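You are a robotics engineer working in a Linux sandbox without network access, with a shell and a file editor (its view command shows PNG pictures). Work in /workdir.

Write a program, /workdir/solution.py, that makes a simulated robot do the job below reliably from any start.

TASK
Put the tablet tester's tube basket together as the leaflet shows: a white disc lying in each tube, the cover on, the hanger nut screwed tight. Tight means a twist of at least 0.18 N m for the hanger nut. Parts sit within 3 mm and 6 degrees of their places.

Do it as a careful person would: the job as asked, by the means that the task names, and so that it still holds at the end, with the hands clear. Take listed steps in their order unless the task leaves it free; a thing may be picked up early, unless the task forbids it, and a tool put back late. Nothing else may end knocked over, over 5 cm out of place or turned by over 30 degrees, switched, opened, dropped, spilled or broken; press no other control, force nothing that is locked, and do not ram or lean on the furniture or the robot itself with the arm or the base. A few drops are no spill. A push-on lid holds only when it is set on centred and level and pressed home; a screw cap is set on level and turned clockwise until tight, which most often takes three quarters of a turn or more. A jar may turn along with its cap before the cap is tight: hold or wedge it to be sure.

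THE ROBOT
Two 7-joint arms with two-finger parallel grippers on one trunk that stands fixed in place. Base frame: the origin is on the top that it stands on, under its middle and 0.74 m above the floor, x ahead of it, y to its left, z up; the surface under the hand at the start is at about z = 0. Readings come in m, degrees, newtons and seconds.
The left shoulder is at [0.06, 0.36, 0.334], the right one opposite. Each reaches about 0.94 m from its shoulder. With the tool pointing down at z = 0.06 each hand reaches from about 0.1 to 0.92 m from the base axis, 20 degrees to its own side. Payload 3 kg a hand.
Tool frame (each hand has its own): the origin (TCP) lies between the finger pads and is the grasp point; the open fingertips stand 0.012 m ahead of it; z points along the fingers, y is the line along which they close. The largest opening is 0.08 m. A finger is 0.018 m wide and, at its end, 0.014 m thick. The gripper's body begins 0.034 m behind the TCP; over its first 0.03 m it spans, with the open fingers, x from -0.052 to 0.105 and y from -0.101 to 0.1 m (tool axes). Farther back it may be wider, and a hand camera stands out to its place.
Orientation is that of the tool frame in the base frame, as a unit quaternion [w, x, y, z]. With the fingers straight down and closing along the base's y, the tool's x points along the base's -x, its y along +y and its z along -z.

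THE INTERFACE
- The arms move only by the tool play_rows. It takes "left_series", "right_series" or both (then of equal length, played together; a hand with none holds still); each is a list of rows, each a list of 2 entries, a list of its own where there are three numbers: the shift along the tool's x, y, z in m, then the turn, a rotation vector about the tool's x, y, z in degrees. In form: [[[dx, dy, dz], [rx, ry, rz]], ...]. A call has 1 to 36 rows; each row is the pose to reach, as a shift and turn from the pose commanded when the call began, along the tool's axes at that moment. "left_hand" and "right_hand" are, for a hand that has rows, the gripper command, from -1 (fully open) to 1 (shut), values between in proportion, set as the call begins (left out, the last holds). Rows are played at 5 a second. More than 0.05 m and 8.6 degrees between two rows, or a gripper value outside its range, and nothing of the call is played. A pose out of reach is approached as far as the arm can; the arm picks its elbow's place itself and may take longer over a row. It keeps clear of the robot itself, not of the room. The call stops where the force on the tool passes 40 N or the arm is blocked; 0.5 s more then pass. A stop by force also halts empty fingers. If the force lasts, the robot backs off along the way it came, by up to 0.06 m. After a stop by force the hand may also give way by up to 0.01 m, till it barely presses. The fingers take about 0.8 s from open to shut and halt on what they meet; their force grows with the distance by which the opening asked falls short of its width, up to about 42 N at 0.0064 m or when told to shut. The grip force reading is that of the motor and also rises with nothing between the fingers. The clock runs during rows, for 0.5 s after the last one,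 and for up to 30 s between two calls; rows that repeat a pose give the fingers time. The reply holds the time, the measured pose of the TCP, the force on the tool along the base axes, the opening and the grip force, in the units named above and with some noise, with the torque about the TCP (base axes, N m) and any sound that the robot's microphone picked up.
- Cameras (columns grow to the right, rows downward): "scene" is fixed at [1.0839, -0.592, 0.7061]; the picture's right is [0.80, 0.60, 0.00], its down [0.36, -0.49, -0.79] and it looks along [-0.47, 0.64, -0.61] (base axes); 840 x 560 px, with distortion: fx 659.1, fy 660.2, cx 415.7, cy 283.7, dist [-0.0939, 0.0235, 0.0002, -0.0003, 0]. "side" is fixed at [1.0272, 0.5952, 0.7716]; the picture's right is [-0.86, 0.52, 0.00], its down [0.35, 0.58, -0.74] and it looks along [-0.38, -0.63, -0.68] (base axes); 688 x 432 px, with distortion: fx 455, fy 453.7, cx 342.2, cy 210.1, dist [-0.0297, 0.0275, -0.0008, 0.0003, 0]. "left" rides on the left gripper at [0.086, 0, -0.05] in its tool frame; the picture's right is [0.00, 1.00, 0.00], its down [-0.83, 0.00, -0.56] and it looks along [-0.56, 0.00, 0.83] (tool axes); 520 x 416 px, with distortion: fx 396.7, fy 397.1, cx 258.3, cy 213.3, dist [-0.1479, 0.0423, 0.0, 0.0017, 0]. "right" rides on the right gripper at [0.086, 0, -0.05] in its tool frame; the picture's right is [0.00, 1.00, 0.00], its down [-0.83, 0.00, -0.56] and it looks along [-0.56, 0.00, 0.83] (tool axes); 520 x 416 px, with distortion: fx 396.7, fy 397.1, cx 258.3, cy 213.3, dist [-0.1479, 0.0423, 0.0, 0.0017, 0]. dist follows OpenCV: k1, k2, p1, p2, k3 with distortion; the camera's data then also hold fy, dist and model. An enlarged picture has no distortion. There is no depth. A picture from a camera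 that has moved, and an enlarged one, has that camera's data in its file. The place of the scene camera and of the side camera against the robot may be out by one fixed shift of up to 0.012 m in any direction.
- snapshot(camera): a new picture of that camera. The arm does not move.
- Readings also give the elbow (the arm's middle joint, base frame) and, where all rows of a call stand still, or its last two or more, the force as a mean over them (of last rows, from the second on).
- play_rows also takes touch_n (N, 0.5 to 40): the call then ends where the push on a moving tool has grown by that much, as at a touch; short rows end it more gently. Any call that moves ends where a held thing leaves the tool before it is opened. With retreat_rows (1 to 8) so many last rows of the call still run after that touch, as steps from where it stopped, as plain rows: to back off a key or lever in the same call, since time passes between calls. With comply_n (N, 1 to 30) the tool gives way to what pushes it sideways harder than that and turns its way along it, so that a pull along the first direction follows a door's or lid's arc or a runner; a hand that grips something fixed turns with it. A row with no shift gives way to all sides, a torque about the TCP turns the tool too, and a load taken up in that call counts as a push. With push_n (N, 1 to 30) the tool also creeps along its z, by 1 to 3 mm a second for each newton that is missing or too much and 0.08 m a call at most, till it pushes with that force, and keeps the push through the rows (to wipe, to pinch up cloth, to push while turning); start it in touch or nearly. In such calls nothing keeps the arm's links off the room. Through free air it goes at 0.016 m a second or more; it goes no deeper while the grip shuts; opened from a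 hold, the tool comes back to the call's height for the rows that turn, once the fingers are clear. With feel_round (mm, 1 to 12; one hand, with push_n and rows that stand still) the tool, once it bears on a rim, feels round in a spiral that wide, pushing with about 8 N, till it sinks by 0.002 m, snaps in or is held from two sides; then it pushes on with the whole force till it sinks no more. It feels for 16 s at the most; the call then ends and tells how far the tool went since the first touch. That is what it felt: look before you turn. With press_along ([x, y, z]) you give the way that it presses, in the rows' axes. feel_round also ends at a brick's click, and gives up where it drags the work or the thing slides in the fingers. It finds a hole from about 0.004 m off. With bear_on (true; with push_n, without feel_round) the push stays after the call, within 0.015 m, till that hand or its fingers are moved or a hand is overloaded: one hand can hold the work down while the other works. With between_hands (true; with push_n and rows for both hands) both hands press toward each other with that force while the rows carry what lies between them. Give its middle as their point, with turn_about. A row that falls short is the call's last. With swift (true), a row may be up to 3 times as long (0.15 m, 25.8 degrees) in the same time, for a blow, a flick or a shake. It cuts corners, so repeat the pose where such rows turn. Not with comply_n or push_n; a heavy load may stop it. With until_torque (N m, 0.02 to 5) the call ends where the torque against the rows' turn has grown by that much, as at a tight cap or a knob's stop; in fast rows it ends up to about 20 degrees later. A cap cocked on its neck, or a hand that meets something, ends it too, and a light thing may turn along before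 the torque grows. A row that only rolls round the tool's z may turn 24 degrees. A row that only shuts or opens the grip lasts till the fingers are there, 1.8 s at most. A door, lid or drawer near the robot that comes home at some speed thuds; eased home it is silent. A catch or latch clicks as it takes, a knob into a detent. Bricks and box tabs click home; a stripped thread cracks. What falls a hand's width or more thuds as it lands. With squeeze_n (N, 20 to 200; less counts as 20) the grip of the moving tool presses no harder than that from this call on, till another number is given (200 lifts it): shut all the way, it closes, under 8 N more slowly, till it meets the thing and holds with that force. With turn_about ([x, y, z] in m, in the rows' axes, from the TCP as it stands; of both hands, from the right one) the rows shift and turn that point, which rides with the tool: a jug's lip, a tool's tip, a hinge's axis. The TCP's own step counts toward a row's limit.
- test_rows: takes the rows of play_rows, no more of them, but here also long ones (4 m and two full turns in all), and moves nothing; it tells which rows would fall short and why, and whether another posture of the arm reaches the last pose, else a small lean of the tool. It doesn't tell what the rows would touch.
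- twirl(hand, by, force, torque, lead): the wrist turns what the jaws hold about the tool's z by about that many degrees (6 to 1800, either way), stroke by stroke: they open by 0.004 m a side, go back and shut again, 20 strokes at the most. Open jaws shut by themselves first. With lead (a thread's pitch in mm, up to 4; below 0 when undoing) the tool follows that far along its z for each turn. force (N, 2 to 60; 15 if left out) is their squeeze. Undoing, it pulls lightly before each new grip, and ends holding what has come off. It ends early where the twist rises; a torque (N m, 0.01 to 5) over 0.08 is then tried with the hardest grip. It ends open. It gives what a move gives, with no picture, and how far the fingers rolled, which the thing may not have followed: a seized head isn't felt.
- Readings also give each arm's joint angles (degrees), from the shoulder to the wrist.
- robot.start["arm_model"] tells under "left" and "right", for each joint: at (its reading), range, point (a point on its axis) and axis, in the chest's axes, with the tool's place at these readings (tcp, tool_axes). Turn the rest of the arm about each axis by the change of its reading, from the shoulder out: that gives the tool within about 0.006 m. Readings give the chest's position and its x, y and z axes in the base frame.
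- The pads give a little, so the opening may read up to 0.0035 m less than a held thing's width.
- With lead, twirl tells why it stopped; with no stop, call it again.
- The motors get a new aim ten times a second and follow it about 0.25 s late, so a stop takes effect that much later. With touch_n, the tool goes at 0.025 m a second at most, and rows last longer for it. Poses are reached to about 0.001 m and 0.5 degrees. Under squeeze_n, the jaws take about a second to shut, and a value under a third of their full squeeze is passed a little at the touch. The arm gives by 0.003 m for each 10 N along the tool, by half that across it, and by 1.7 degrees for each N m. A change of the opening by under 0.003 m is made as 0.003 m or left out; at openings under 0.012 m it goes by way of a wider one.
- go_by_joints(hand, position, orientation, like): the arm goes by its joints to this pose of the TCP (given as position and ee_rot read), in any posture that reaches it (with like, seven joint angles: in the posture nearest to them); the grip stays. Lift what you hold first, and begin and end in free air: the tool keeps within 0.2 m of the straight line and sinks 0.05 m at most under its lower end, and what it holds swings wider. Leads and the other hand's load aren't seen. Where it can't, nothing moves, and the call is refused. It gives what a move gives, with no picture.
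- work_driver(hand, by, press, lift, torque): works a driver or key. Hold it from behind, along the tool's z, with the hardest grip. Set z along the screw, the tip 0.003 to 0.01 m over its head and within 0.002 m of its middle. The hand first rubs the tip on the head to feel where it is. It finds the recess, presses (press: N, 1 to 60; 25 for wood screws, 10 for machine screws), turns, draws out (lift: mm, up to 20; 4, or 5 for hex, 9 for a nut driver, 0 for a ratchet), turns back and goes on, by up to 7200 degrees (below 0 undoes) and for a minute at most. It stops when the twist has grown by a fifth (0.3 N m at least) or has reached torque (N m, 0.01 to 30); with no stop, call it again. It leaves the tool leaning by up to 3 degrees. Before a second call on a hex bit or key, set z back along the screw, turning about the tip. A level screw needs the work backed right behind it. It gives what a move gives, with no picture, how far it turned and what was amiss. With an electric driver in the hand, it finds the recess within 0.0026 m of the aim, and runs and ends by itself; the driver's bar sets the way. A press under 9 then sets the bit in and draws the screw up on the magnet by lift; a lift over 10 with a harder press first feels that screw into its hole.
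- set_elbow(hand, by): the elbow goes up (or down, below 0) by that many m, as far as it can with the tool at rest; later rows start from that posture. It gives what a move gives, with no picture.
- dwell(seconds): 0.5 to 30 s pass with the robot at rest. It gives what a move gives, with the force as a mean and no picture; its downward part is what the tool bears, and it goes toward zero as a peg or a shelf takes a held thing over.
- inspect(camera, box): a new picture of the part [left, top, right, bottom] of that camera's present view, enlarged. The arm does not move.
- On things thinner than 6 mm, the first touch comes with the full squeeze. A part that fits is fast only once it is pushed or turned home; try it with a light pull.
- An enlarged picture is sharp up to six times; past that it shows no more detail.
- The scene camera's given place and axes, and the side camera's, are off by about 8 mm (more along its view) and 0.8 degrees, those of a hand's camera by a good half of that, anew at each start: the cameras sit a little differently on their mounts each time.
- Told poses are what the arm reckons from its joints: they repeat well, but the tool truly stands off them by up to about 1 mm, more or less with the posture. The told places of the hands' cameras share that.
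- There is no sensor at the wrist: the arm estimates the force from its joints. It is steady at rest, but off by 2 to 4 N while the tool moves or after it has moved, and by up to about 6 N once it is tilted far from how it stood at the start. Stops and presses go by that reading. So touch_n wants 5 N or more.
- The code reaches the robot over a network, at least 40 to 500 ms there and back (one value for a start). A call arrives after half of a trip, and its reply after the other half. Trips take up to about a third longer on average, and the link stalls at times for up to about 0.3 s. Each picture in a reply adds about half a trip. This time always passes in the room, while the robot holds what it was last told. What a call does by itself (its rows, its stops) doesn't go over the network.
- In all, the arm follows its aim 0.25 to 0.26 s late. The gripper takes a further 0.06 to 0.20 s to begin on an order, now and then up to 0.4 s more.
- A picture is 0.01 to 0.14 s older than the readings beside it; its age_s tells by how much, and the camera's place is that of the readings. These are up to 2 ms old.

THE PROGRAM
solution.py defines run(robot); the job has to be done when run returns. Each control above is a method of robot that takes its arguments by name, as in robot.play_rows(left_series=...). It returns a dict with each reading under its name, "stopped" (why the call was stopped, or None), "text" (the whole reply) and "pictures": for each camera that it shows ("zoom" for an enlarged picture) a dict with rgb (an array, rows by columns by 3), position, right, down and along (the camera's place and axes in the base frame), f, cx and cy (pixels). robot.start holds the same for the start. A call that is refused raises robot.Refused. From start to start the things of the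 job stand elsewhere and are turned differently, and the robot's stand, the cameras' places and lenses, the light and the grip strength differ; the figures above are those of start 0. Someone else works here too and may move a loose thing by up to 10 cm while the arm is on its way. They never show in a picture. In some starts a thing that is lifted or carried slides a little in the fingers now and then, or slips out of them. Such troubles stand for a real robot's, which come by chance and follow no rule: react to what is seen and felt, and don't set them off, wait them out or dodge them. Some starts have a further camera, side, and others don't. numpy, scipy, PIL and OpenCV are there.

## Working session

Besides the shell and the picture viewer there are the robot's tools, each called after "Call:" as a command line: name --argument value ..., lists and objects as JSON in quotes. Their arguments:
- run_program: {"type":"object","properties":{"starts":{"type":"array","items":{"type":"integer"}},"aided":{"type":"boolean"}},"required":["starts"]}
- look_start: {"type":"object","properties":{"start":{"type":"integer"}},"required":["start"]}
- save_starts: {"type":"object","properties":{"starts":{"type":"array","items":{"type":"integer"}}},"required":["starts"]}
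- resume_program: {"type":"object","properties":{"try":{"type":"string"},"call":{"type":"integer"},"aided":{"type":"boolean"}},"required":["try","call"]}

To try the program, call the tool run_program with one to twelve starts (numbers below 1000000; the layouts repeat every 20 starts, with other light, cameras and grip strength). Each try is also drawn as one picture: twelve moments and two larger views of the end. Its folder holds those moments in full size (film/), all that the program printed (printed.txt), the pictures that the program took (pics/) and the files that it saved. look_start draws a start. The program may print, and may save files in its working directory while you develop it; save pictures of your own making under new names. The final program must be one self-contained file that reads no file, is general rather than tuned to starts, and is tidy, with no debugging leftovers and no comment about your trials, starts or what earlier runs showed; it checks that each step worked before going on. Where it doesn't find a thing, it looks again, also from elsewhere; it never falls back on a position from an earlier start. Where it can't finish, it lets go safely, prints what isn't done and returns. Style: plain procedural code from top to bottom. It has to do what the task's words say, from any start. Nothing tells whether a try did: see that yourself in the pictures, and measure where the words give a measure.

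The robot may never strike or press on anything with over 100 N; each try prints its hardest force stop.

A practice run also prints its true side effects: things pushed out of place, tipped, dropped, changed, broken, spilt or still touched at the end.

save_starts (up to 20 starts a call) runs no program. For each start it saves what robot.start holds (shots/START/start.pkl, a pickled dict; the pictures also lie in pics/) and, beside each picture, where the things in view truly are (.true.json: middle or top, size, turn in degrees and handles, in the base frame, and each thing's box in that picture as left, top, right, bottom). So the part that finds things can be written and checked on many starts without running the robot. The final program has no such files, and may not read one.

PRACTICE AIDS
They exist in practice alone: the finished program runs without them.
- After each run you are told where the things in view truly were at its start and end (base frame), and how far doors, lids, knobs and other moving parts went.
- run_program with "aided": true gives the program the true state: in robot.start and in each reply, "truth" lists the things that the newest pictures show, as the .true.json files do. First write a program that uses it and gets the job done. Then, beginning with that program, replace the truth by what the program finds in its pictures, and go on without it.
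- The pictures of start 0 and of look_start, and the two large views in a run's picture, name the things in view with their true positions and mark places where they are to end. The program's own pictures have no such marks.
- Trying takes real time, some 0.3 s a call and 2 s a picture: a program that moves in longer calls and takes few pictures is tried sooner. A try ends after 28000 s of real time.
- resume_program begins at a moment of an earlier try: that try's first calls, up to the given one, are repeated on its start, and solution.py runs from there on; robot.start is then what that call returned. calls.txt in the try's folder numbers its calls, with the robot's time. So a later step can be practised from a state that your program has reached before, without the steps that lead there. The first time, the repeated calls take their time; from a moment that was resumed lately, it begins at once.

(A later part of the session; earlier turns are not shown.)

```bash
cd /workdir && cat src/60_handle.py
```

```text
# ---------------------------------------------------------------- taking parts up and standing them upright

# The width that the fingers close on, the height of the top of that stretch, and how far down it they reach.
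GRIPS = {kind: np.array(sizes) * MM for kind, sizes in dict(
    spacer=(16.0, 36.0, 12.0), plate=(22.0, 20.0, 8.5), tube=(25.8, 77.5, 7.0), disc=(20.7, 9.5, 5.5),
    cover=(18.0, 14.5, 9.0), nut=(25.8, 14.0, 12.0)).items()}
# The tilt at which a part may be let go and still comes to stand.
RIGHTS_ITSELF = {"tube": 1.0, "spacer": 6.0, "disc": 38.0, "nut": 26.0, "plate": 10.0, "cover": 10.0}
SQUEEZE, HARD_SQUEEZE = 25.0, 40.0


def other_end_up(kind, pose):
    return pose @ frame(MODELS[kind]["height"] * UP, turn([1, 0, 0], 180.0))


def fit_loose(kind, poses, views):
    """The pose of a loose part that fits the views best, and its support in each view alone, averaged."""
    model, prior = MODELS[kind], stiffness(5 * MM, 1.5 * MM, 8.0, 8.0)
    pose = best_fit(model, poses, views, 3.5 * MM, prior, 0.45 * MM)[0]
    pose = fit(model, pose, views, 1.5 * MM, prior)[0]
    if pose[2, 2] < 0 and kind in ("disc", "spacer", "tube"):
        pose = other_end_up(kind, pose)
    if tilt_of(pose) < 4.0 and abs(pose[2, 3] - ground(pose[:3, 3])) < 2.5 * MM:
        pose = fit(model, level(pose, pose[2, 3]), views, 1.0 * MM, stiffness(3 * MM, 0.6 * MM, 0.1, 3.0))[0]
    return pose, agreement(model, pose, views)


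def measure(hand, part):
    """Find a part's pose exactly, from two sides."""
    kind, start, middle = part["kind"], part["pose"], middle_of(part["kind"], part["pose"])
    views = views_round(hand, middle, carry(start, part_points(kind)), 2, but=part)
    spins = (0.0, 60.0) if kind == "plate" else (0.0,)
    poses = [spun(start, spin) for spin in spins]
    pose, support = fit_loose(kind, poses + ([] if kind == "plate" else resting_poses(kind, middle)), views)
    if support < 0.8:
        poses = [nudged(spun(pose, spin), np.r_[rise * MM * UP, np.radians(4.0) * way])
                 for spin in spins for rise in (-2, 0, 2) for way in np.r_[AXIS, heading(60.0 * np.arange(6))]]
        for step in SCATTER:
            poses += [shifted(start, step)] + (resting_poses(kind, middle + step) if kind in ("disc", "nut", "spacer") else [])
        pose, support = max((pose, support), fit_loose(kind, poses, views), key=lambda found: found[1])
    log("measure", hand, kind, support, pose[:3, 3] * 1e3, "tilt", tilt_of(pose), "moved", (middle_of(kind, pose) - middle) * 1e3, against(kind, pose))  # dev
    if support < (0.52 if kind == "tube" else 0.6):
        S["mistaken"].append((kind, middle))
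        raise Trouble(f"the {kind} is not where it was seen")
    part["pose"] = pose


def endwise(in_hand):
    """Whether the fingers close on a part's two ends."""
    return abs(in_hand[1, 2]) > 0.7


def width_of(kind, in_hand):
    return MODELS[kind]["height"] if endwise(in_hand) else GRIPS[kind][0]


def backed(tool, distance):
    return tool @ frame([0.0, 0.0, -distance])


def in_sight(hand, tool, part):
    """Whether the camera has a free view of a part from a little above this grip."""
    eye, middle = (backed(tool, 0.025) @ S["mount"][hand])[:3, 3], middle_of(part["kind"], part["pose"])
    sight = np.linspace(middle + 0.012 * unit(eye - middle), eye, 24)
    return room_at(sight, obstacles(but=part), floor=False).min() > 8 * MM


def grip_room(hand, part, tool):
    """The opening with which the fingers can reach round a part here, and a score for the room left; or None."""
    cylinders = obstacles(but=part)
    if part["kind"] in ("plate", "cover"):
        cylinders.append((part["pose"], *bulk_of(part["kind"])[0]))
    for extra in (14 * MM, 8 * MM):
        opening = width_of(part["kind"], invert(tool) @ part["pose"]) + extra
        pads, rest = np.min([hand_room(backed(tool, back), opening, cylinders) for back in (0.0, 0.012, 0.03)], axis=0)
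        if min(pads, rest) > 0:
            hover = backed(tool, 0.03)
            reached = arm_fits(hand, tool) and arm_fits(hand, hover) and arm_fits(hand, lifted(hand, hover, TRAVEL + 0.07))
            score = (min(pads, 3 * MM) * 3 + min(rest, 12 * MM) + extra / 2) / MM + 5.0 * in_sight(hand, tool, part)
            return (opening, score) if reached else None
    return None


def effort_to(hand, tool):
    """A small cost for turning the wrist far, or towards the end of its range."""
    yaw = angles_of(hand, tool)[0]
    middle = azimuth(hand, tool[:3, 3]) - 45.0 * SIDE[hand]
    return abs(yaw - angles_of(hand, S["tool"][hand])[0]) / 60 + (abs(yaw - middle) / 70) ** 2


def grip_from_above(hand, part):
    """The best grip along the part's axis, which serves to put it in its place: (tool pose, opening) or None."""
    _, top, depth = GRIPS[part["kind"]]
    pose, options = part["pose"], []
    if tilt_of(pose) > 50.0:
        return None
    for yaw in range(-180, 180, 15):
        tool = frame(carry(pose, (top - depth + TIP) * UP), swing(UP, pose[:3, 2]) @ posture(yaw))
        room = grip_room(hand, part, tool)
        if room:
            options.append((effort_to(hand, tool) - room[1], tool, room[0]))
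    return min(options, key=lambda option: option[0])[1:] if options else None


def set_down_pose(kind, in_hand, place, yaw, pitch, gap=0.0):
    """The tool pose at which a held part is over the place, with its lowest point so far above the mat."""
    turned = frame([0, 0, 0], posture(yaw, pitch)) @ in_hand
    lowest = carry(turned, part_points(kind))[:, 2].min()
    return frame(np.r_[place[:2] - middle_of(kind, turned)[:2], MAT_TOP + gap - lowest], posture(yaw, pitch))


def upright_pitch(in_hand):
    """The tool's pitch at which a part held from the side stands upright."""
    return -np.degrees(np.arctan2(-in_hand[0, 2], -in_hand[2, 2]))


def righting(kind, in_hand):
    """The pitch and the gap at which a part held from the side is best let go, and a cost for that; or None."""
    if endwise(in_hand):
        return None
    upright = upright_pitch(in_hand)
    points, gaps = hand_points(GRIPS[kind][0] + 10 * MM)
    options = []
    for tilt in np.arange(0.0, RIGHTS_ITSELF[kind] + 0.1, 2.0):
        pitch = upright - np.sign(upright) * tilt
        heights = carry(set_down_pose(kind, in_hand, np.zeros(3), 0.0, pitch), points)[:, 2]
        gap = max(0.0, (MAT_TOP + gaps + 0.3 * MM - heights).max())
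        if abs(pitch) < 66.0 and gap < (3 * MM if kind == "disc" else 0.5 * MM):
            options.append((tilt / RIGHTS_ITSELF[kind] * 10 + 2 * gap / MM + max(0.0, abs(pitch) - 45) / 4, pitch, gap))
    return min(options) if options else None


def stands(part):
    return tilt_of(part["pose"]) <= 20.0


def approaches(part):
    """The ways to put the pads on a part: its pose, the tool's orientation, the height of a spot on the part's axis,
    and where that spot lies across and along the pads (mm)."""
    kind, pose = part["kind"], part["pose"]
    if stands(part):
        _, top, depth = GRIPS[kind]
        for yaw in range(-180, 180, 15):
            for pitch in (0, -15, 15, -24, 30, 42):
                yield pose, swing(UP, pose[:3, 2]) @ posture(yaw, pitch), top - depth, -5 * np.sign(pitch), TIP / MM
        return
    if kind in ("nut", "spacer", "disc") and abs(tilt_of(pose) - 90.0) < 10.0:
        for yaw in bearing(pose[:3, 2]) + np.array([90.0, -90.0]):
            for pitch in (0, -15, 15, 30):
                yield pose, posture(yaw, pitch), MODELS[kind]["height"] / 2, 0, 7
    heights = {"tube": (0.066, 0.058), "spacer": (0.028,), "disc": (4.75 * MM,), "nut": (7 * MM,)}.get(kind, ())
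    for pose in [pose] + ([] if kind == "nut" else [other_end_up(kind, pose)]):
        for yaw in bearing(pose[:3, 2]) + np.array([0.0, 180.0]):
            for pitch in (-24, -16, -8, 0, 10, 20, 30, 38, 45):
                for height in heights:
                    for across, along in ((0, 4), (0, 7), (-4, 5), (4, 5), (-5, 8), (5, 8), (0, 9.5), (0, 11)):
                        yield pose, posture(yaw, pitch), height, across, along


def grips_to_move(hand, part):
    """Grips with which a part can be moved, best first: (tool pose, opening, pose in hand, righting or None)."""
    options = []
    for pose, rotation, height, across, along in approaches(part):
        tool = frame(carry(pose, height * UP) - rotation @ [across * MM, 0.0, along * MM], rotation)
        in_hand = invert(tool) @ pose
        room = grip_room(hand, part, tool) if in_hand[2, 2] < 0.2 or part["kind"] == "nut" else None
        if room:
            way, lean = righting(part["kind"], in_hand), abs(angles_of(hand, tool)[1])
            cost = (way[0] if way else 100 + lean + 30 * endwise(in_hand)) + stands(part) * lean / 3
            cost += (abs(across) + along - room[1]) / 2
            options.append((cost + effort_to(hand, tool), (tool, room[0], in_hand, way)))
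    return [grip for _, grip in sorted(options, key=lambda option: option[0])]


def from_basket(place):
    return np.linalg.norm(place[..., :2] - S["basket"][:2, 3], axis=-1)


def free_places(hand, but):
    """Places on the mat with room all round, the handiest first."""
    pose, half = S["mat"]
    places = carry(pose, [[x, y, 0.0] for x in np.arange(0.04 - half[0], half[0] - 0.035, 0.025)
                          for y in np.arange(0.04 - half[1], half[1] - 0.035, 0.03)])
    low = room_at(places + 5 * MM * UP, obstacles(but), floor=False)
    high = room_at(places + 0.06 * UP, obstacles(but), floor=False)
    cost = (np.linalg.norm(places[:, :2] - [0.56, 0.22 * SIDE[hand]], axis=1) - 3 * np.minimum(low, 0.05)
            - 2 * np.minimum(high, 0.11))
    return [places[k] for k in np.argsort(cost) if low[k] > 0.028 and from_basket(places[k]) > 0.15]


def plan_set_down(hand, part, in_hand, pitch, gap, then=lambda part: True):
    """A tool pose at which to let go of a part on a free place, or None. The part as it would be there has to
    satisfy the test."""
    kind, cylinders = part["kind"], obstacles(but=part)
    open_hand = hand_points(width_of(kind, in_hand) + 12 * MM)[0][::2]
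    for place in free_places(hand, part)[:40]:
        tools = [set_down_pose(kind, in_hand, place, yaw, pitch, gap) for yaw in range(-180, 180, 20)]
        for tool in sorted(tools, key=lambda tool: effort_to(hand, tool)):
            ways = (tool, backed(tool, 0.04), shifted(tool, 0.15 * UP))
            points = np.concatenate([carry(way, open_hand) for way in ways[:2]])
            if (room_at(points, cylinders, floor=False).min() > 12 * MM and all(arm_fits(hand, way) for way in ways)
                    and room_at(carry(tool @ in_hand, part_points(kind)), cylinders, floor=False).min() > 12 * MM
                    and then(dict(part, pose=tool @ in_hand))):
                return tool
    return None


def grips(hand):
    """Whether the fingers stand as wide as the part that they should hold."""
    held = S["held"][hand]
    return abs(opening_of(hand) - width_of(held["kind"], held["in hand"]) + 1.0 * MM) < 3.0 * MM


def check_grip(hand):
    if not grips(hand):
        raise Trouble(f"the {S['held'][hand]['kind']} is not in the fingers")


def close_on(hand, kind, pose, squeeze=SQUEEZE):
    set_fingers(hand, 0.0, squeeze_n=squeeze)
    in_hand = invert(S["tool"][hand]) @ pose
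    middle = carry(in_hand, MODELS[kind]["height"] / 2 * UP) if endwise(in_hand) else middle_of(kind, in_hand)
    in_hand[1, 3] -= middle[1]
    S["held"][hand] = {"kind": kind, "in hand": in_hand, "as gripped": in_hand, "down": -S["tool"][hand][2, :3],
                       "pitch": angles_of(hand, S["tool"][hand])[1]}
    log("gripped", opening_of(hand) * 1e3, S["now"][hand + "_finger_force"], "in hand", in_hand[:3, 3] * 1e3, in_hand[:3, 2])  # dev
    check_grip(hand)


def take(hand, part, tool, opening):
    """Grip a part, after a last look from just above it, and lift it."""
    kind, pose = part["kind"], part["pose"]
    clear = TIP + 10 * MM - carry(invert(tool) @ pose, part_points(kind))[:, 2].min()
    back = float(np.clip(clear, 0.02, 0.045))
    travel(hand, backed(tool, back), **{hand + "_hand": 1.0 - opening / 0.04})
    view = look_at(hand, carry(pose, part_points(kind)))
    seen, support = fit(MODELS[kind], pose, [view], 2.5 * MM, stiffness(2 * MM, 0.3 * MM, 0.2, 1.0))
    shift = middle_of(kind, seen) - middle_of(kind, pose)
    log("take", hand, kind, support, "shift", shift * 1e3, "angles", angles_of(hand, tool), "open", opening * 1e3)  # dev
    if support < 0.4 or norm(shift) > 4 * MM:
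        if in_sight(hand, tool, part):
            raise Trouble(f"the {kind} is no longer where it was")
        seen, shift = pose, np.zeros(3)
    tool = shifted(tool, shift)
    if norm(shift) > 0.7 * MM:
        move(hand, backed(tool, back))
    move(hand, tool, pace=0.4, touch_n=8.0)
    S["parts"] = [other for other in S["parts"] if other is not part]
    close_on(hand, kind, seen)
    move(hand, shifted(S["aim"][hand], 0.03 * UP), pace=0.4)
    check_grip(hand)


def find_holes(view, pose, reach):
    """The pose, shifted within reach in the plane of its top and spun, at which a disc's five dark holes show best."""
    cell, spins = 0.25 * MM, np.arange(0.0, 90.0, 5.0)
    steps = np.arange(-int(reach / cell) - 40, int(reach / cell) + 41) * cell
    face = np.stack(np.broadcast_arrays(steps[None, :], steps[:, None], MODELS["disc"]["height"]), axis=-1)
    patch = cv2.GaussianBlur(sample(colours_of(view).mean(axis=2), project(view, carry(pose, face))[0]), (0, 0), 1.5)
    round_about = [np.roll(patch, np.round(step[:2]).astype(int), (0, 1)) for step in 8.0 * heading(45.0 * np.arange(8))]
    dark = np.sqrt(np.clip(1.0 - patch / (np.sort(round_about, axis=0)[1] + 0.02), 0.0, 0.25)).astype(np.float32)
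    patterns = np.array([HOLES @ turn(UP, spin).T for spin in spins])[..., :2]
    shifts = np.stack(np.meshgrid(steps[40:-40], steps[40:-40]), axis=-1).reshape(-1, 2)
    found = sample(cv2.GaussianBlur(dark, (0, 0), 1.0), (patterns + shifts[:, None, None] - steps[0]) / cell).mean(axis=2)
    k, j = np.unravel_index(found.argmax(), found.shape)
    return pose @ frame(np.r_[shifts[k], 0.0], turn(UP, spins[j]))


def see_disc(view, poses, reach):
    """Find a disc by its face, near one of these poses. Gives its pose and the support for that."""
    for _ in range(4):
        poses = [find_holes(view, pose, reach) for pose in poses]
        pose, support = best_fit(DISC_FACE, poses, [view], 1.0 * MM, stiffness(5 * MM, 5 * MM, 8.0, 8.0), 0.2 * MM)
        poses, reach = [pose], 1.0 * MM
    return pose, support


def swung(tool, pose, degrees):
    """The pose of a held part after it has swung between the pads."""
    pivot = tool @ frame(8 * MM * UP)
    return pivot @ frame([0, 0, 0], turn([0, 1, 0], degrees)) @ invert(pivot) @ pose


def see_held_disc(view, expected):
    """One picture tells the distance less well than the grip does, so the grip has a say in that where they agree."""
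    tool = view["tool"]
    pose, support = see_disc(view, [expected], 1.5 * MM)
    if support < 0.8:
        slid, backing = see_disc(view, [swung(tool, expected, degrees) for degrees in range(-30, 31, 10)], 9 * MM)
        pose, support = (slid, backing) if backing > support + 0.05 else (pose, support)
    sight = unit(middle_of("disc", pose) - camera_of(view)[:3, 3])
    astray = (carry(expected, 7 * MM * UP) - carry(pose, 7 * MM * UP)) @ tool[:3, 0] / (sight @ tool[:3, 0])
    log("astray", astray * 1e3)  # dev
    return shifted(pose, 0.6 * astray * sight * (abs(astray) < 2.0 * MM)), support


def see_held_part(view, held, expected):
    """Try the pose in which the part was gripped; if that fits badly, those to which it may have sunk or swung."""
    tool, model = view["tool"], MODELS[held["kind"]]
    axes = np.kron(np.eye(2), tool[:3, :3])
    prior = axes @ np.diag(np.r_[1.0 * MM, 0.7 * MM, 1.0 * MM, np.radians([0.7, 1.5, 1.0])] ** -2) @ axes.T
    pose, support = fit(model, expected, [view], 2.0 * MM, prior)
    if support < 0.75 or norm(difference(pose, expected)[:3]) > 2.0 * MM:
        ways = [-UP] + [way for way in [tool[:3, :3] @ held["down"]] if angle_between(way, -UP) > 15.0]
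        sinkings = np.r_[-2.5, 0.0, 2.5, 5.0, 8.0, np.arange(11.0, model["height"] / MM / 3, 3.0)] * MM
        poses = [swung(tool, shifted(expected, sinking * way), degrees) for way in ways for sinking in sinkings
                 for degrees in (0, -4, 4, -9, 9, -16, 16)]
        if held["kind"] == "plate":
            poses = [spun(pose, spin) for pose in poses[7:28:7] for spin in range(-9, 10, 3)] + poses
        slid, backing = best_fit(model, poses, [view], 2.0 * MM, prior, 0.35 * MM)
        log("slid?", held["kind"], support, backing, (axes.T @ difference(slid, expected)) * [1e3, 1e3, 1e3, 57.3, 57.3, 57.3])  # dev
        if backing > support + 0.08:
            pose, support, held["as gripped"] = slid, backing, invert(tool) @ slid
    return pose, support


def see_held(hand, view):
    """Find how the part now sits in the fingers."""
    check_grip(hand)
    held, tool = S["held"][hand], view["tool"]
    kind, expected = held["kind"], tool @ held["as gripped"]
    facing = expected[:3, 2] @ unit(camera_of(view)[:3, 3] - expected[:3, 3])
    if kind == "disc" and abs(facing) > 0.3:
        pose, support = see_held_disc(view, expected if facing > 0 else other_end_up(kind, expected))
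        pose = pose if facing > 0 else other_end_up(kind, pose)
    else:
        pose, support = see_held_part(view, held, expected)
    log("held", kind, support, "change", (np.kron(np.eye(2), tool[:3, :3]).T @ difference(pose, expected)) * [1e3, 1e3, 1e3, 57.3, 57.3, 57.3])  # dev
    if support < (0.55 if kind == "disc" and abs(facing) > 0.3 else 0.4):
        raise Trouble(f"the {kind} can't be made out in the fingers")
    held["in hand"] = invert(tool) @ pose


def held_points(hand):
    held = S["held"][hand]
    return carry(S["tool"][hand] @ held["in hand"], part_points(held["kind"]))


def let_go(hand, extra=10 * MM):
    """Open the fingers and draw them back."""
    set_fingers(hand, opening_of(hand) + extra)
    S["held"][hand] = None
    move(hand, backed(S["aim"][hand], 0.035), pace=0.4)


def set_down(hand, tool, gap):
    """Put the held part on the mat at this tool pose. Gives the pose in which it was let go."""
    held = S["held"][hand]
    place, (yaw, pitch, _) = middle_of(held["kind"], tool @ held["in hand"]), angles_of(hand, tool)
    travel(hand, shifted(tool, 0.02 * UP))
    see_held(hand, look_at(hand, held_points(hand)))
    tool = set_down_pose(held["kind"], held["in hand"], place, yaw, pitch, gap)
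    lower(hand, tool, 6.0)
    pose = S["tool"][hand] @ held["in hand"]
    let_go(hand)
    return pose


def stand_aside(hand, part):
    """Stand a part upright on a free place of the mat; or, where the hand can't get at it the right way for that, lay
    it down where it can. Gives whether it was moved."""
    kind, ways = part["kind"], grips_to_move(hand, part)
    for tool, opening, in_hand, way in [grip for grip in ways if grip[3]][:4] + [grip for grip in ways if not grip[3]][:2]:
        if way:
            pitch, gap, then = way[1], way[2], lambda there: True
        else:
            pitch, gap = angles_of(hand, tool)[1], 0.0
            pitch += np.sign(upright_pitch(in_hand) - pitch) * max(0.0, tilt_of(part["pose"]) - 90.0) * (not endwise(in_hand))
            then = lambda there: any(grip[3] for grip in grips_to_move(hand, there))
        S["parts"] = [other for other in S["parts"] if other is not part]
        down = plan_set_down(hand, part, in_hand, pitch, gap, then)
        S["parts"].append(part)
        if down is not None:
            log("stand aside", hand, kind, len(ways), "way", way, "in hand", in_hand[:3, 3] * 1e3, "down", down[:3, 3] * 1e3, angles_of(hand, down))  # dev
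            take(hand, part, tool, opening)
            pose = set_down(hand, down, gap)
            part["pose"] = resting(kind, middle_of(kind, pose)) if way else pose
            S["parts"].append(part)
            return True
    return False


def put_down(hand):
    """Get rid of what a hand holds: stand it on a free place of the mat."""
    held = S["held"][hand]
    part = dict(kind=held["kind"], support=1.0)
    way = righting(held["kind"], held["in hand"])
    pitch, gap = way[1:] if way else (held["pitch"], 0.0)
    tool = plan_set_down(hand, part, held["in hand"], pitch, gap)
    if tool is None:
        raise Trouble(f"there is nowhere to put the {held['kind']} down")
    S["parts"].append(dict(part, pose=set_down(hand, tool, gap)))


def hands_for(part):
    return HANDS if part["pose"][1, 3] > 0 else HANDS[::-1]


def within_grasp(part):
    """Whether a hand can get at a part as it lies."""
    return any(grip_from_above(hand, part) for hand in hands_for(part)) or any(
        grips_to_move(hand, part) for hand in hands_for(part))


def set_aside(part):
    """Move a part, which has been measured, to a free place; or else a neighbour that keeps the hands from it."""
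    if any(stand_aside(hand, part) for hand in hands_for(part)):
        return
    distance = lambda other: norm(middle_of(other["kind"], other["pose"]) - middle_of(part["kind"], part["pose"]))
    neighbours = sorted([other for other in S["parts"] if other is not part and distance(other) < 0.16], key=distance)
    helpful, parts = [], S["parts"]
    for other in neighbours:
        S["parts"] = [one for one in parts if one is not other]
        helpful.append(within_grasp(part))
    S["parts"] = [part]
    hopeless = not within_grasp(part)
    S["parts"] = parts
    for _, other in [] if hopeless else sorted(zip(helpful, neighbours), key=lambda pair: not pair[0]):
        if within_grasp(other):
            measure(hands_for(other)[0], other)
            if any(stand_aside(hand, other) for hand in hands_for(other)):
                return
    raise Trouble(f"no hand can get at the {part['kind']}")


def fetch(part):
    """Get a part into a hand, gripped along its axis. Gives the hand."""
    for _ in range(6):
        measure(hands_for(part)[0], part)
        for hand in hands_for(part):
            grip = grip_from_above(hand, part)
            if grip:
                take(hand, part, *grip)
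                return hand
        set_aside(part)
    raise Trouble(f"the {part['kind']} can't be taken up")


def hemmed_in(part):
    """Whether the basket, once it has its full height, may keep the hands from a part."""
    near = 0.19 if not stands(part) else 0.0 if part["kind"] in ("plate", "tube") else 0.11
    return part["kind"] != "plate" and from_basket(middle_of(part["kind"], part["pose"])) < near


def clear_round_basket():
    """Move away what lies too near the basket, while it is still low."""
    for _ in range(12):
        near = [part for part in S["parts"] if hemmed_in(part) and part["support"] > 0.5]
        part = next((part for part in near if within_grasp(part)), near[0] if near else None)
        if part is None:
            return
        measure(hands_for(part)[0], part)
        set_aside(part)
```

View /workdir/v/a.png

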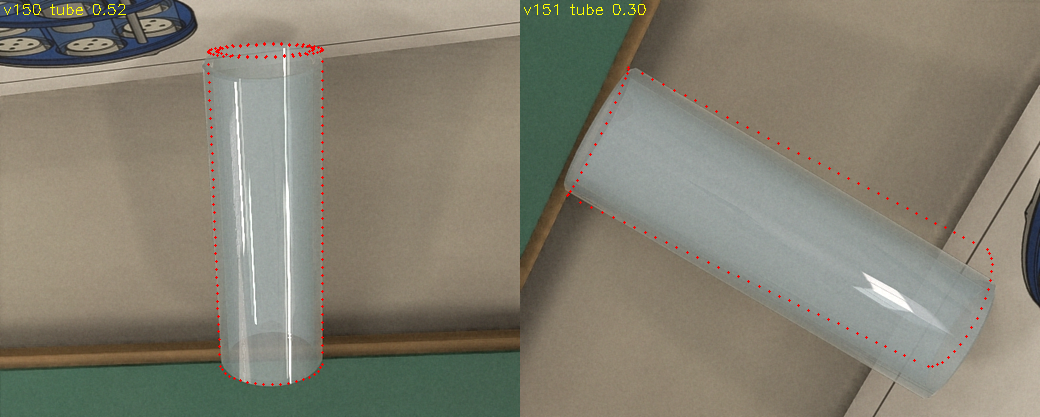

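```bash
cd /workdir && grep -E "tube.*(tilt (8|9|7)| (8|9|7)[0-9]\.[0-9]+ *$)|stand aside" runs/030_start53/log.txt | cut -c1-220 | head -20; grep -n "start 13" -A30 all_truth.txt | grep -i tube | head
```

```text
 156.2 c85 v38 found tube 0.37 [317.21 -135.45 12.75] 90.82 true-est [1.05 -0.30 7.81] true tilt 78
 207.5 c109 v46 stand aside right nut 41 way [9.93 50.86 0.00] in hand [-6.69 0.00 9.06] down [545.61 -379.46 24.74] [-100.00 50.86 0.00]
 302.8 c153 v61 found tube 0.35 [318.77 -134.71 13.11] 89.88 true-est [-0.52 -0.34 6.82] true tilt 78
 345.8 c178 v73 found tube 0.37 [318.07 -134.51 12.97] 90.51 true-est [0.18 -0.48 7.38] true tilt 78
 411.1 c211 v83 aim tube 0 122.00 miss [-1.03 1.28 -0.06 0.24 0.35 -0.05] yaw 82.21
 412.4 c213 v84 aim tube 0 122.00 miss [0.00 0.19 -0.03 -0.18 -0.02 0.03] yaw 82.12
 416.1 c216 v85 aim tube 0 84.00 miss [0.70 -0.48 0.54 -0.15 0.03 -0.06] yaw 82.19
 419.4 c219 v86 aim tube 0 54.00 miss [-0.32 -0.44 -0.10 -0.20 -0.01 -0.08] yaw 82.21
 425.3 c223 v87 aim tube 0 54.00 miss [-0.24 0.16 0.07 0.15 -0.22 0.26] yaw 81.86
 431.3 c227 v88 aim tube 0 54.00 miss [0.73 0.12 0.05 -0.26 0.42 -0.60] yaw 82.23
 599.7 c329 v119 measure right tube 0.82 [395.54 -133.36 11.50] tilt 77.79 moved [0.87 -0.08 7.07] true-est [0.31 -0.40 0.31] true tilt 78
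 599.7 c329 v119 stand aside right tube 116 way [3.05 -57.21 0.00] in hand [48.76 -0.00 42.41] down [547.41 -230.52 72.96] [140.00 -57.21 0.00]
1113.0 c643 v235 stand aside right nut 119 way [5.38 -31.69 0.00] in hand [5.01 0.00 14.39] down [544.90 -226.19 26.99] [160.00 -31.69 0.00]
```

```bash
cd /workdir && cat src/90_run.py src/50_look.py
```

```text
# ---------------------------------------------------------------- the job

MAX_MISHAPS = 6  # at one step
# Pictures that show something quite unforeseen may also end in an error of the arithmetic.
FAILURES = (Trouble, ArithmeticError, LookupError, ValueError, StopIteration, cv2.error)
SURVEY_SHIFTS = ((0.0, 0.0), (0.03, 0.07), (-0.02, -0.05), (0.02, 0.12))


def begin(robot):
    """Take in what the robot tells at the start."""
    start = robot.start
    S.clear()
    S.update(robot=robot, tool={}, arm={}, mount={}, white={}, pegs=[], parts=[], fitted=[], mistaken=[], surveys=0,
             calibrated=set(), tight=False, held=dict.fromkeys(HANDS), sag=dict.fromkeys(HANDS, 0.0))
    S["mount error"], S["whole view"], S["nut tried"] = {hand: np.eye(4) for hand in HANDS}, {}, False
    note(start)
    chest = frame(start["chest position"], np.transpose(start["chest axes"]))
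    for hand in HANDS:
        model = start["arm_model"][hand]
        tool = chest @ frame(model["tcp"], Rotation.from_matrix(np.transpose(model["tool_axes"])).as_matrix())
        S["arm"][hand] = dict(at=np.array(model["at"]), point=carry(chest, model["point"]), tool=tool,
                              axis=unit(model["axis"]) @ chest[:3, :3].T)
        picture = start["pictures"][hand]
        S["mount"][hand] = invert(frame(S["tool"][hand][:3, 3], tool[:3, :3])) @ frame(picture["position"], axes_of(picture))
        S["whole view"][hand] = make_view(hand, picture)
    S["aim"] = dict(S["tool"])


def still_loose(kind):
    """How many parts of a kind have yet to be found on the table."""
    in_hands = sum(held is not None and held["kind"] == kind for held in S["held"].values())
    return sum(step[0] == kind and step not in S["fitted"] for step in STEPS) - in_hands


def see_basket_anew(pose):
    """Make sure from close by that the basket is near this pose. Its holes look alike after a turn by 60 degrees,
    and only the rods tell the two apart."""
    hand = next(hand for hand in hands_for(dict(pose=pose)) if not S["held"][hand])
    views, model = views_round(hand, carry(pose, 0.06 * UP), basket_points(), 2, distance=0.27), basket_model()
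    start = pose
    for reach, steps in ((4 * MM, SCATTER), (2 * MM, AXIS)):
        poses = [spun(pose, spin) for spin in range(-30, 30, 5)] + [shifted(pose, step) for step in steps]
        pose = best_fit(model, poses, views, reach, stiffness(6 * MM, MM, 0.1, 4.0), 0.6 * MM)[0]
    spin = bearing((invert(start) @ pose)[:3, 0])
    near, far = (spun(pose, wrap(spin, 60.0) - spin + more) for more in (0.0, -60.0 * np.sign(wrap(spin, 60.0))))
    supports = [agreement(model, one, views) for one in (near, far)]
    S["basket"] = far if supports[1] > supports[0] + 0.045 else near
    log("basket again", supports, S["basket"][:3, 3] * 1e3, bearing(S["basket"][:3, 0]))  # dev
    return max(supports) > 0.48


def locate_basket(views):
    """Find the basket in the survey's pictures. The first time, the cameras are calibrated on it."""
    known = bearing(S.get("basket", np.eye(4))[:3, 0])
    for pose in find_basket(views):
        if len(S["calibrated"]) == 2:
            S["basket"] = frame(pose[:3, 3], turn(UP, known))
            found = see_basket_anew(S["basket"])
        else:
            S["basket"], hands = pose, sorted(HANDS, key=lambda hand: S["tool"][hand][1, 3] * SIDE[hand])
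            found = all(hand in S["calibrated"] or calibrate(hand) for hand in hands)
        if found:
            return
    raise Trouble("the basket's base is not to be found")


def survey():
    """Find the furniture, the basket and the loose parts. While some are missing or doubtful, look from other places too."""
    views = []
    for _ in range(2):
        shift = SURVEY_SHIFTS[S["surveys"] % len(SURVEY_SHIFTS)]
        S["surveys"] += 1
        fresh = survey_views(shift)
        for hand in HANDS:
            S["white"].setdefault(hand, table_colour([view for view in fresh if view["hand"] == hand]))
        for view in fresh:
            colour_layers(view)
        if not views:
            if len(S["calibrated"]) < 2:
                find_furniture(fresh)
            locate_basket(fresh)
        views += fresh
        find_furniture(views)
        counts = {kind: still_loose(kind) for kind in SEAT_HEIGHTS}
        S["parts"], S["pegs"] = find_loose(views, counts)
        log("pegs", len(S["pegs"]))  # dev
        for part in S["parts"]:  # dev
            log("found", part["kind"], part["support"], part["pose"][:3, 3] * 1e3, tilt_of(part["pose"]), against(part["kind"], part["pose"]))  # dev
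        if sum(part["support"] > 0.45 for part in S["parts"]) == sum(counts.values()):
            break


def choose(kind):
    """The part of a kind to take next: one that stands and can be got at, if there is one."""
    parts = sorted([part for part in S["parts"] if part["kind"] == kind],
                   key=lambda part: (not stands(part), -part["support"]))
    if not parts:
        raise Trouble(f"no {kind} is to be found")
    handy = [part for part in parts if any(grip_from_above(hand, part) for hand in hands_for(part))]
    return handy[0] if handy else next((part for part in parts if within_grasp(part)), parts[0])


def get_clear():
    """After a mishap: note what the hands still hold, and raise them."""
    for hand in HANDS:
        note(S["robot"].dwell(seconds=0.5))
        if S["held"][hand] and not grips(hand):
            S["held"][hand] = None
        if not S["held"][hand] and opening_of(hand) < 0.012:
            set_fingers(hand, 0.012)
        raised = lifted(hand, S["aim"][hand], TRAVEL)
        play(hand, path_between(hand, S["aim"][hand], raised, 0.4) + [raised])


def holder():
    return next((hand for hand in HANDS if S["held"][hand]), None)


def take_stock(kind):
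    """After a mishap a part that isn't on the table may be in the basket: in a place, or stuck on the way to one."""
    hand = next(hand for hand in hands_for(dict(pose=S["basket"])) if not S["held"][hand])
    for step in sorted(STEPS, key=lambda step: step in S["fitted"]):
        missing = sum(part["kind"] == kind and part["support"] > 0.5 for part in S["parts"]) < still_loose(kind)
        if missing and step[0] == kind and (step not in S["fitted"] or kind == "disc") and not holder():
            check_place(hand, *step)


def fit_part(kind, number, mishaps):
    """Get a part of this kind, unless a hand still holds one well, and put it in its place."""
    doubtful = mishaps > 1
    for _ in range(3):
        hand = holder()
        if hand and (doubtful or S["held"][hand]["kind"] != kind or askew(S["held"][hand])):
            put_down(hand)
        if kind == "plate" and not holder() and mishaps < 3:
            clear_round_basket()
        hand = holder() or fetch(choose(kind))
        doubtful = not enter(hand, kind, number)
        if doubtful:
            continue
        if kind == "nut":
            start_thread(hand)
        let_go(hand, 7 * MM)
        if not check_place(hand, kind, number):
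            raise Trouble(f"the {kind} is not in the basket")
        if (kind, number) in S["fitted"]:
            return
    raise Trouble(f"the {kind} does not go home")


def next_step():
    return next((step for step in STEPS if step not in S["fitted"]), None)


def work():
    """Take the steps in their order. After a mishap, look at everything afresh and try the step again."""
    mishaps, in_all = 0, 0
    while not S["tight"] and mishaps < MAX_MISHAPS and in_all < 4 * MAX_MISHAPS:
        try:
            checkpoint()  # dev
            if mishaps:
                get_clear()
                S["fitted"] = [step for step in S["fitted"] if step[0] != "nut"]
            if mishaps or not S["surveys"]:
                survey()
            if mishaps:
                take_stock(next_step()[0])
            if next_step():
                fit_part(*next_step(), mishaps)
            else:
                screw_tight()
            mishaps = 0
        except (*FAILURES, S["robot"].Refused) as trouble:
            log("ERROR", traceback.format_exc()) if not isinstance(trouble, Trouble) else None  # dev
            print(f"At the {(next_step() or STEPS[-1])[0]}: {trouble}.")
            log("TROUBLE", trouble)  # dev
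            mishaps, in_all = mishaps + 1, in_all + 1


def finish():
    """Put down what is still held, take both hands clear of the work and tell how far the job got."""
    for hand in HANDS:
        for tidy in (get_clear, lambda: S["held"][hand] and put_down(hand), lambda: park(hand)):
            try:
                tidy()
            except (*FAILURES, S["robot"].Refused) as trouble:
                print(f"While clearing away: {trouble}.")
    undone = [kind for kind, number in STEPS if (kind, number) not in S["fitted"]] + ["tightening the nut"]
    print("The basket is together and its nut is tight." if S["tight"] else "Not done: " + ", ".join(undone) + ".")


def job():
    work()
    finish()


def run(robot):
    begin(robot)
    job()


# ---------------------------------------------------------------- looking

# Where a hand's camera goes to survey its side of the table: ahead, outwards, and the tool's pitch.
SURVEY = ((0.43, 0.07, 34), (0.43, 0.23, 34), (0.43, 0.39, 34), (0.63, 0.39, 20), (0.62, 0.23, 20), (0.60, 0.07, 18))


def snapshot(hand):
    return keep(make_view(hand, S["robot"].snapshot(camera=hand)["pictures"][hand]))


def look_at(hand, points, margin=8 * MM):
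    """An enlarged picture that takes in these points."""
    whole = dict(S["whole view"][hand], told=S["tool"][hand] @ S["mount"][hand])
    size = np.array(whole["rgb"].shape[1::-1], float)
    pixels, depth = project(whole, np.reshape(points, (-1, 3)))
    pad = (margin * whole["focal"][0] / depth)[:, None]
    low, high = np.clip((pixels - pad).min(axis=0), 0, size), np.clip((pixels + pad).max(axis=0), 0, size)
    half = size / 2 * np.clip(((high - low) / size).max(), 0.17, 1.0)
    middle = np.clip((low + high) / 2, half, size - half)
    reply = S["robot"].inspect(camera=hand, box=[int(edge) for edge in np.r_[middle - half, middle + half]])
    return keep(make_view(hand, reply["pictures"]["zoom"]))


def viewpoint(hand, place, yaw, pitch, distance, ahead=0.0):
    """The tool pose that has the place at a distance from the camera, so many degrees above the picture's middle."""
    camera = frame([0, 0, 0], posture(yaw, pitch)) @ S["mount"][hand]
    sight = turn(camera[:3, 0], ahead) @ camera[:3, 2]
    return frame(place - distance * sight - camera[:3, 3], posture(yaw, pitch))


def clear_view(hand, tool, place, but=None):
    """Whether the hand can be at this pose and see the place from there."""
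    eye = (tool @ S["mount"][hand])[:3, 3]
    sight = np.linspace(place + 0.025 * unit(eye - place), eye, 24)
    return (min(hand_room(tool, opening_of(hand), obstacles())) > 0.02 and arm_fits(hand, tool)
            and room_at(sight, obstacles(but, basket=but is not None), floor=False).min() > 8 * MM)


def views_round(hand, place, points, count, but=None, distance=0.24):
    """Enlarged pictures of the points from as many sides, well apart."""
    views, sights = [], []
    for _ in range(count):
        options = []
        for yaw in range(-180, 180, 20):
            for pitch in (0.0, 15.0, 30.0):
                tool = lifted(hand, viewpoint(hand, place, yaw, pitch, distance, 4.0), TRAVEL)
                sight = (tool @ S["mount"][hand])[:3, 3] - place
                apart = min([angle_between(sight, other) for other in sights] + [38.0])
                effort = abs(angles_of(hand, tool)[0] - angles_of(hand, S["tool"][hand])[0])
                options.append((effort / 12 + pitch / 5 - apart, tool, sight))
        options.sort(key=lambda option: option[0])
        tool, sight = next(((tool, sight) for _, tool, sight in options if clear_view(hand, tool, place, but)), (None, None))
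        if tool is None:
            raise Trouble(f"the {hand} hand finds nowhere to look from")
        travel(hand, tool)
        views.append(look_at(hand, points))
        sights.append(sight)
    return views


def survey_views(shift):
    """Pictures of the whole table from above, by each hand on its own side."""
    views = []
    for hand in sorted(HANDS, key=lambda hand: S["tool"][hand][1, 3] * SIDE[hand]):
        for x, y, pitch in SURVEY:
            eye = np.array([x + shift[0], (y + shift[1]) * SIDE[hand], 0.42])
            tool = frame(eye - posture(0.0, pitch) @ S["mount"][hand][:3, 3], posture(0.0, pitch))
            travel(hand, tool, **({} if S["held"][hand] else {hand + "_hand": -1.0}))
            views.append(snapshot(hand))
    return views


def calibrate(hand):
    """Learn from views of the base how the hand's camera sits on its mount, and by how much the arm tells its height
    too low. Gives whether the base was there."""
    points = carry(S["basket"], np.r_[56 * MM * heading(45.0 * np.arange(8)), [0.115 * UP]])
    middle = carry(S["basket"], 0.03 * UP)
    views = views_round(hand, middle, points, 4, distance=0.27)
    for yaw, pitch in ((0.0, 30.0), (0.0, 15.0)):
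        tool = viewpoint(hand, middle, yaw, pitch, 0.38, -6.0)
        if clear_view(hand, tool, middle):
            travel(hand, tool)
            views.append(look_at(hand, points))
            break
    results, before = [], S["mount error"][hand]
    for spin in (0.0, 60.0):
        pose = spun(resting("base", S["basket"][:3, 3]), bearing(S["basket"][:3, 0]) + spin)
        S["mount error"][hand] = before
        pose, support = fit_mount(MODELS["base"], pose, views, 5 * MM, stiffness(0.02, 0.003, 0.15, 3.0))
        results.append((support, pose, S["mount error"][hand]))
    support, pose, error = max(results, key=lambda result: result[0])
    log("calibrate", hand, [r[0] for r in results], pose[:3, 3] * 1e3, bearing(pose[:3, 0]), difference(error, np.eye(4)) * [1e3, 1e3, 1e3, 57.3, 57.3, 57.3])  # dev
    S["mount error"][hand] = error if support > 0.68 else before
    if support > 0.68:
        S["sag"][hand] = float(np.clip(MAT_TOP - pose[2, 3], -2.5 * MM, 2.5 * MM))
        S["basket"] = shifted(pose, S["sag"][hand] * UP)
        for poses in (S["aim"], S["tool"]):
            poses[hand] = shifted(poses[hand], S["sag"][hand] * UP)
        S["calibrated"].add(hand)
    return support > 0.68
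```

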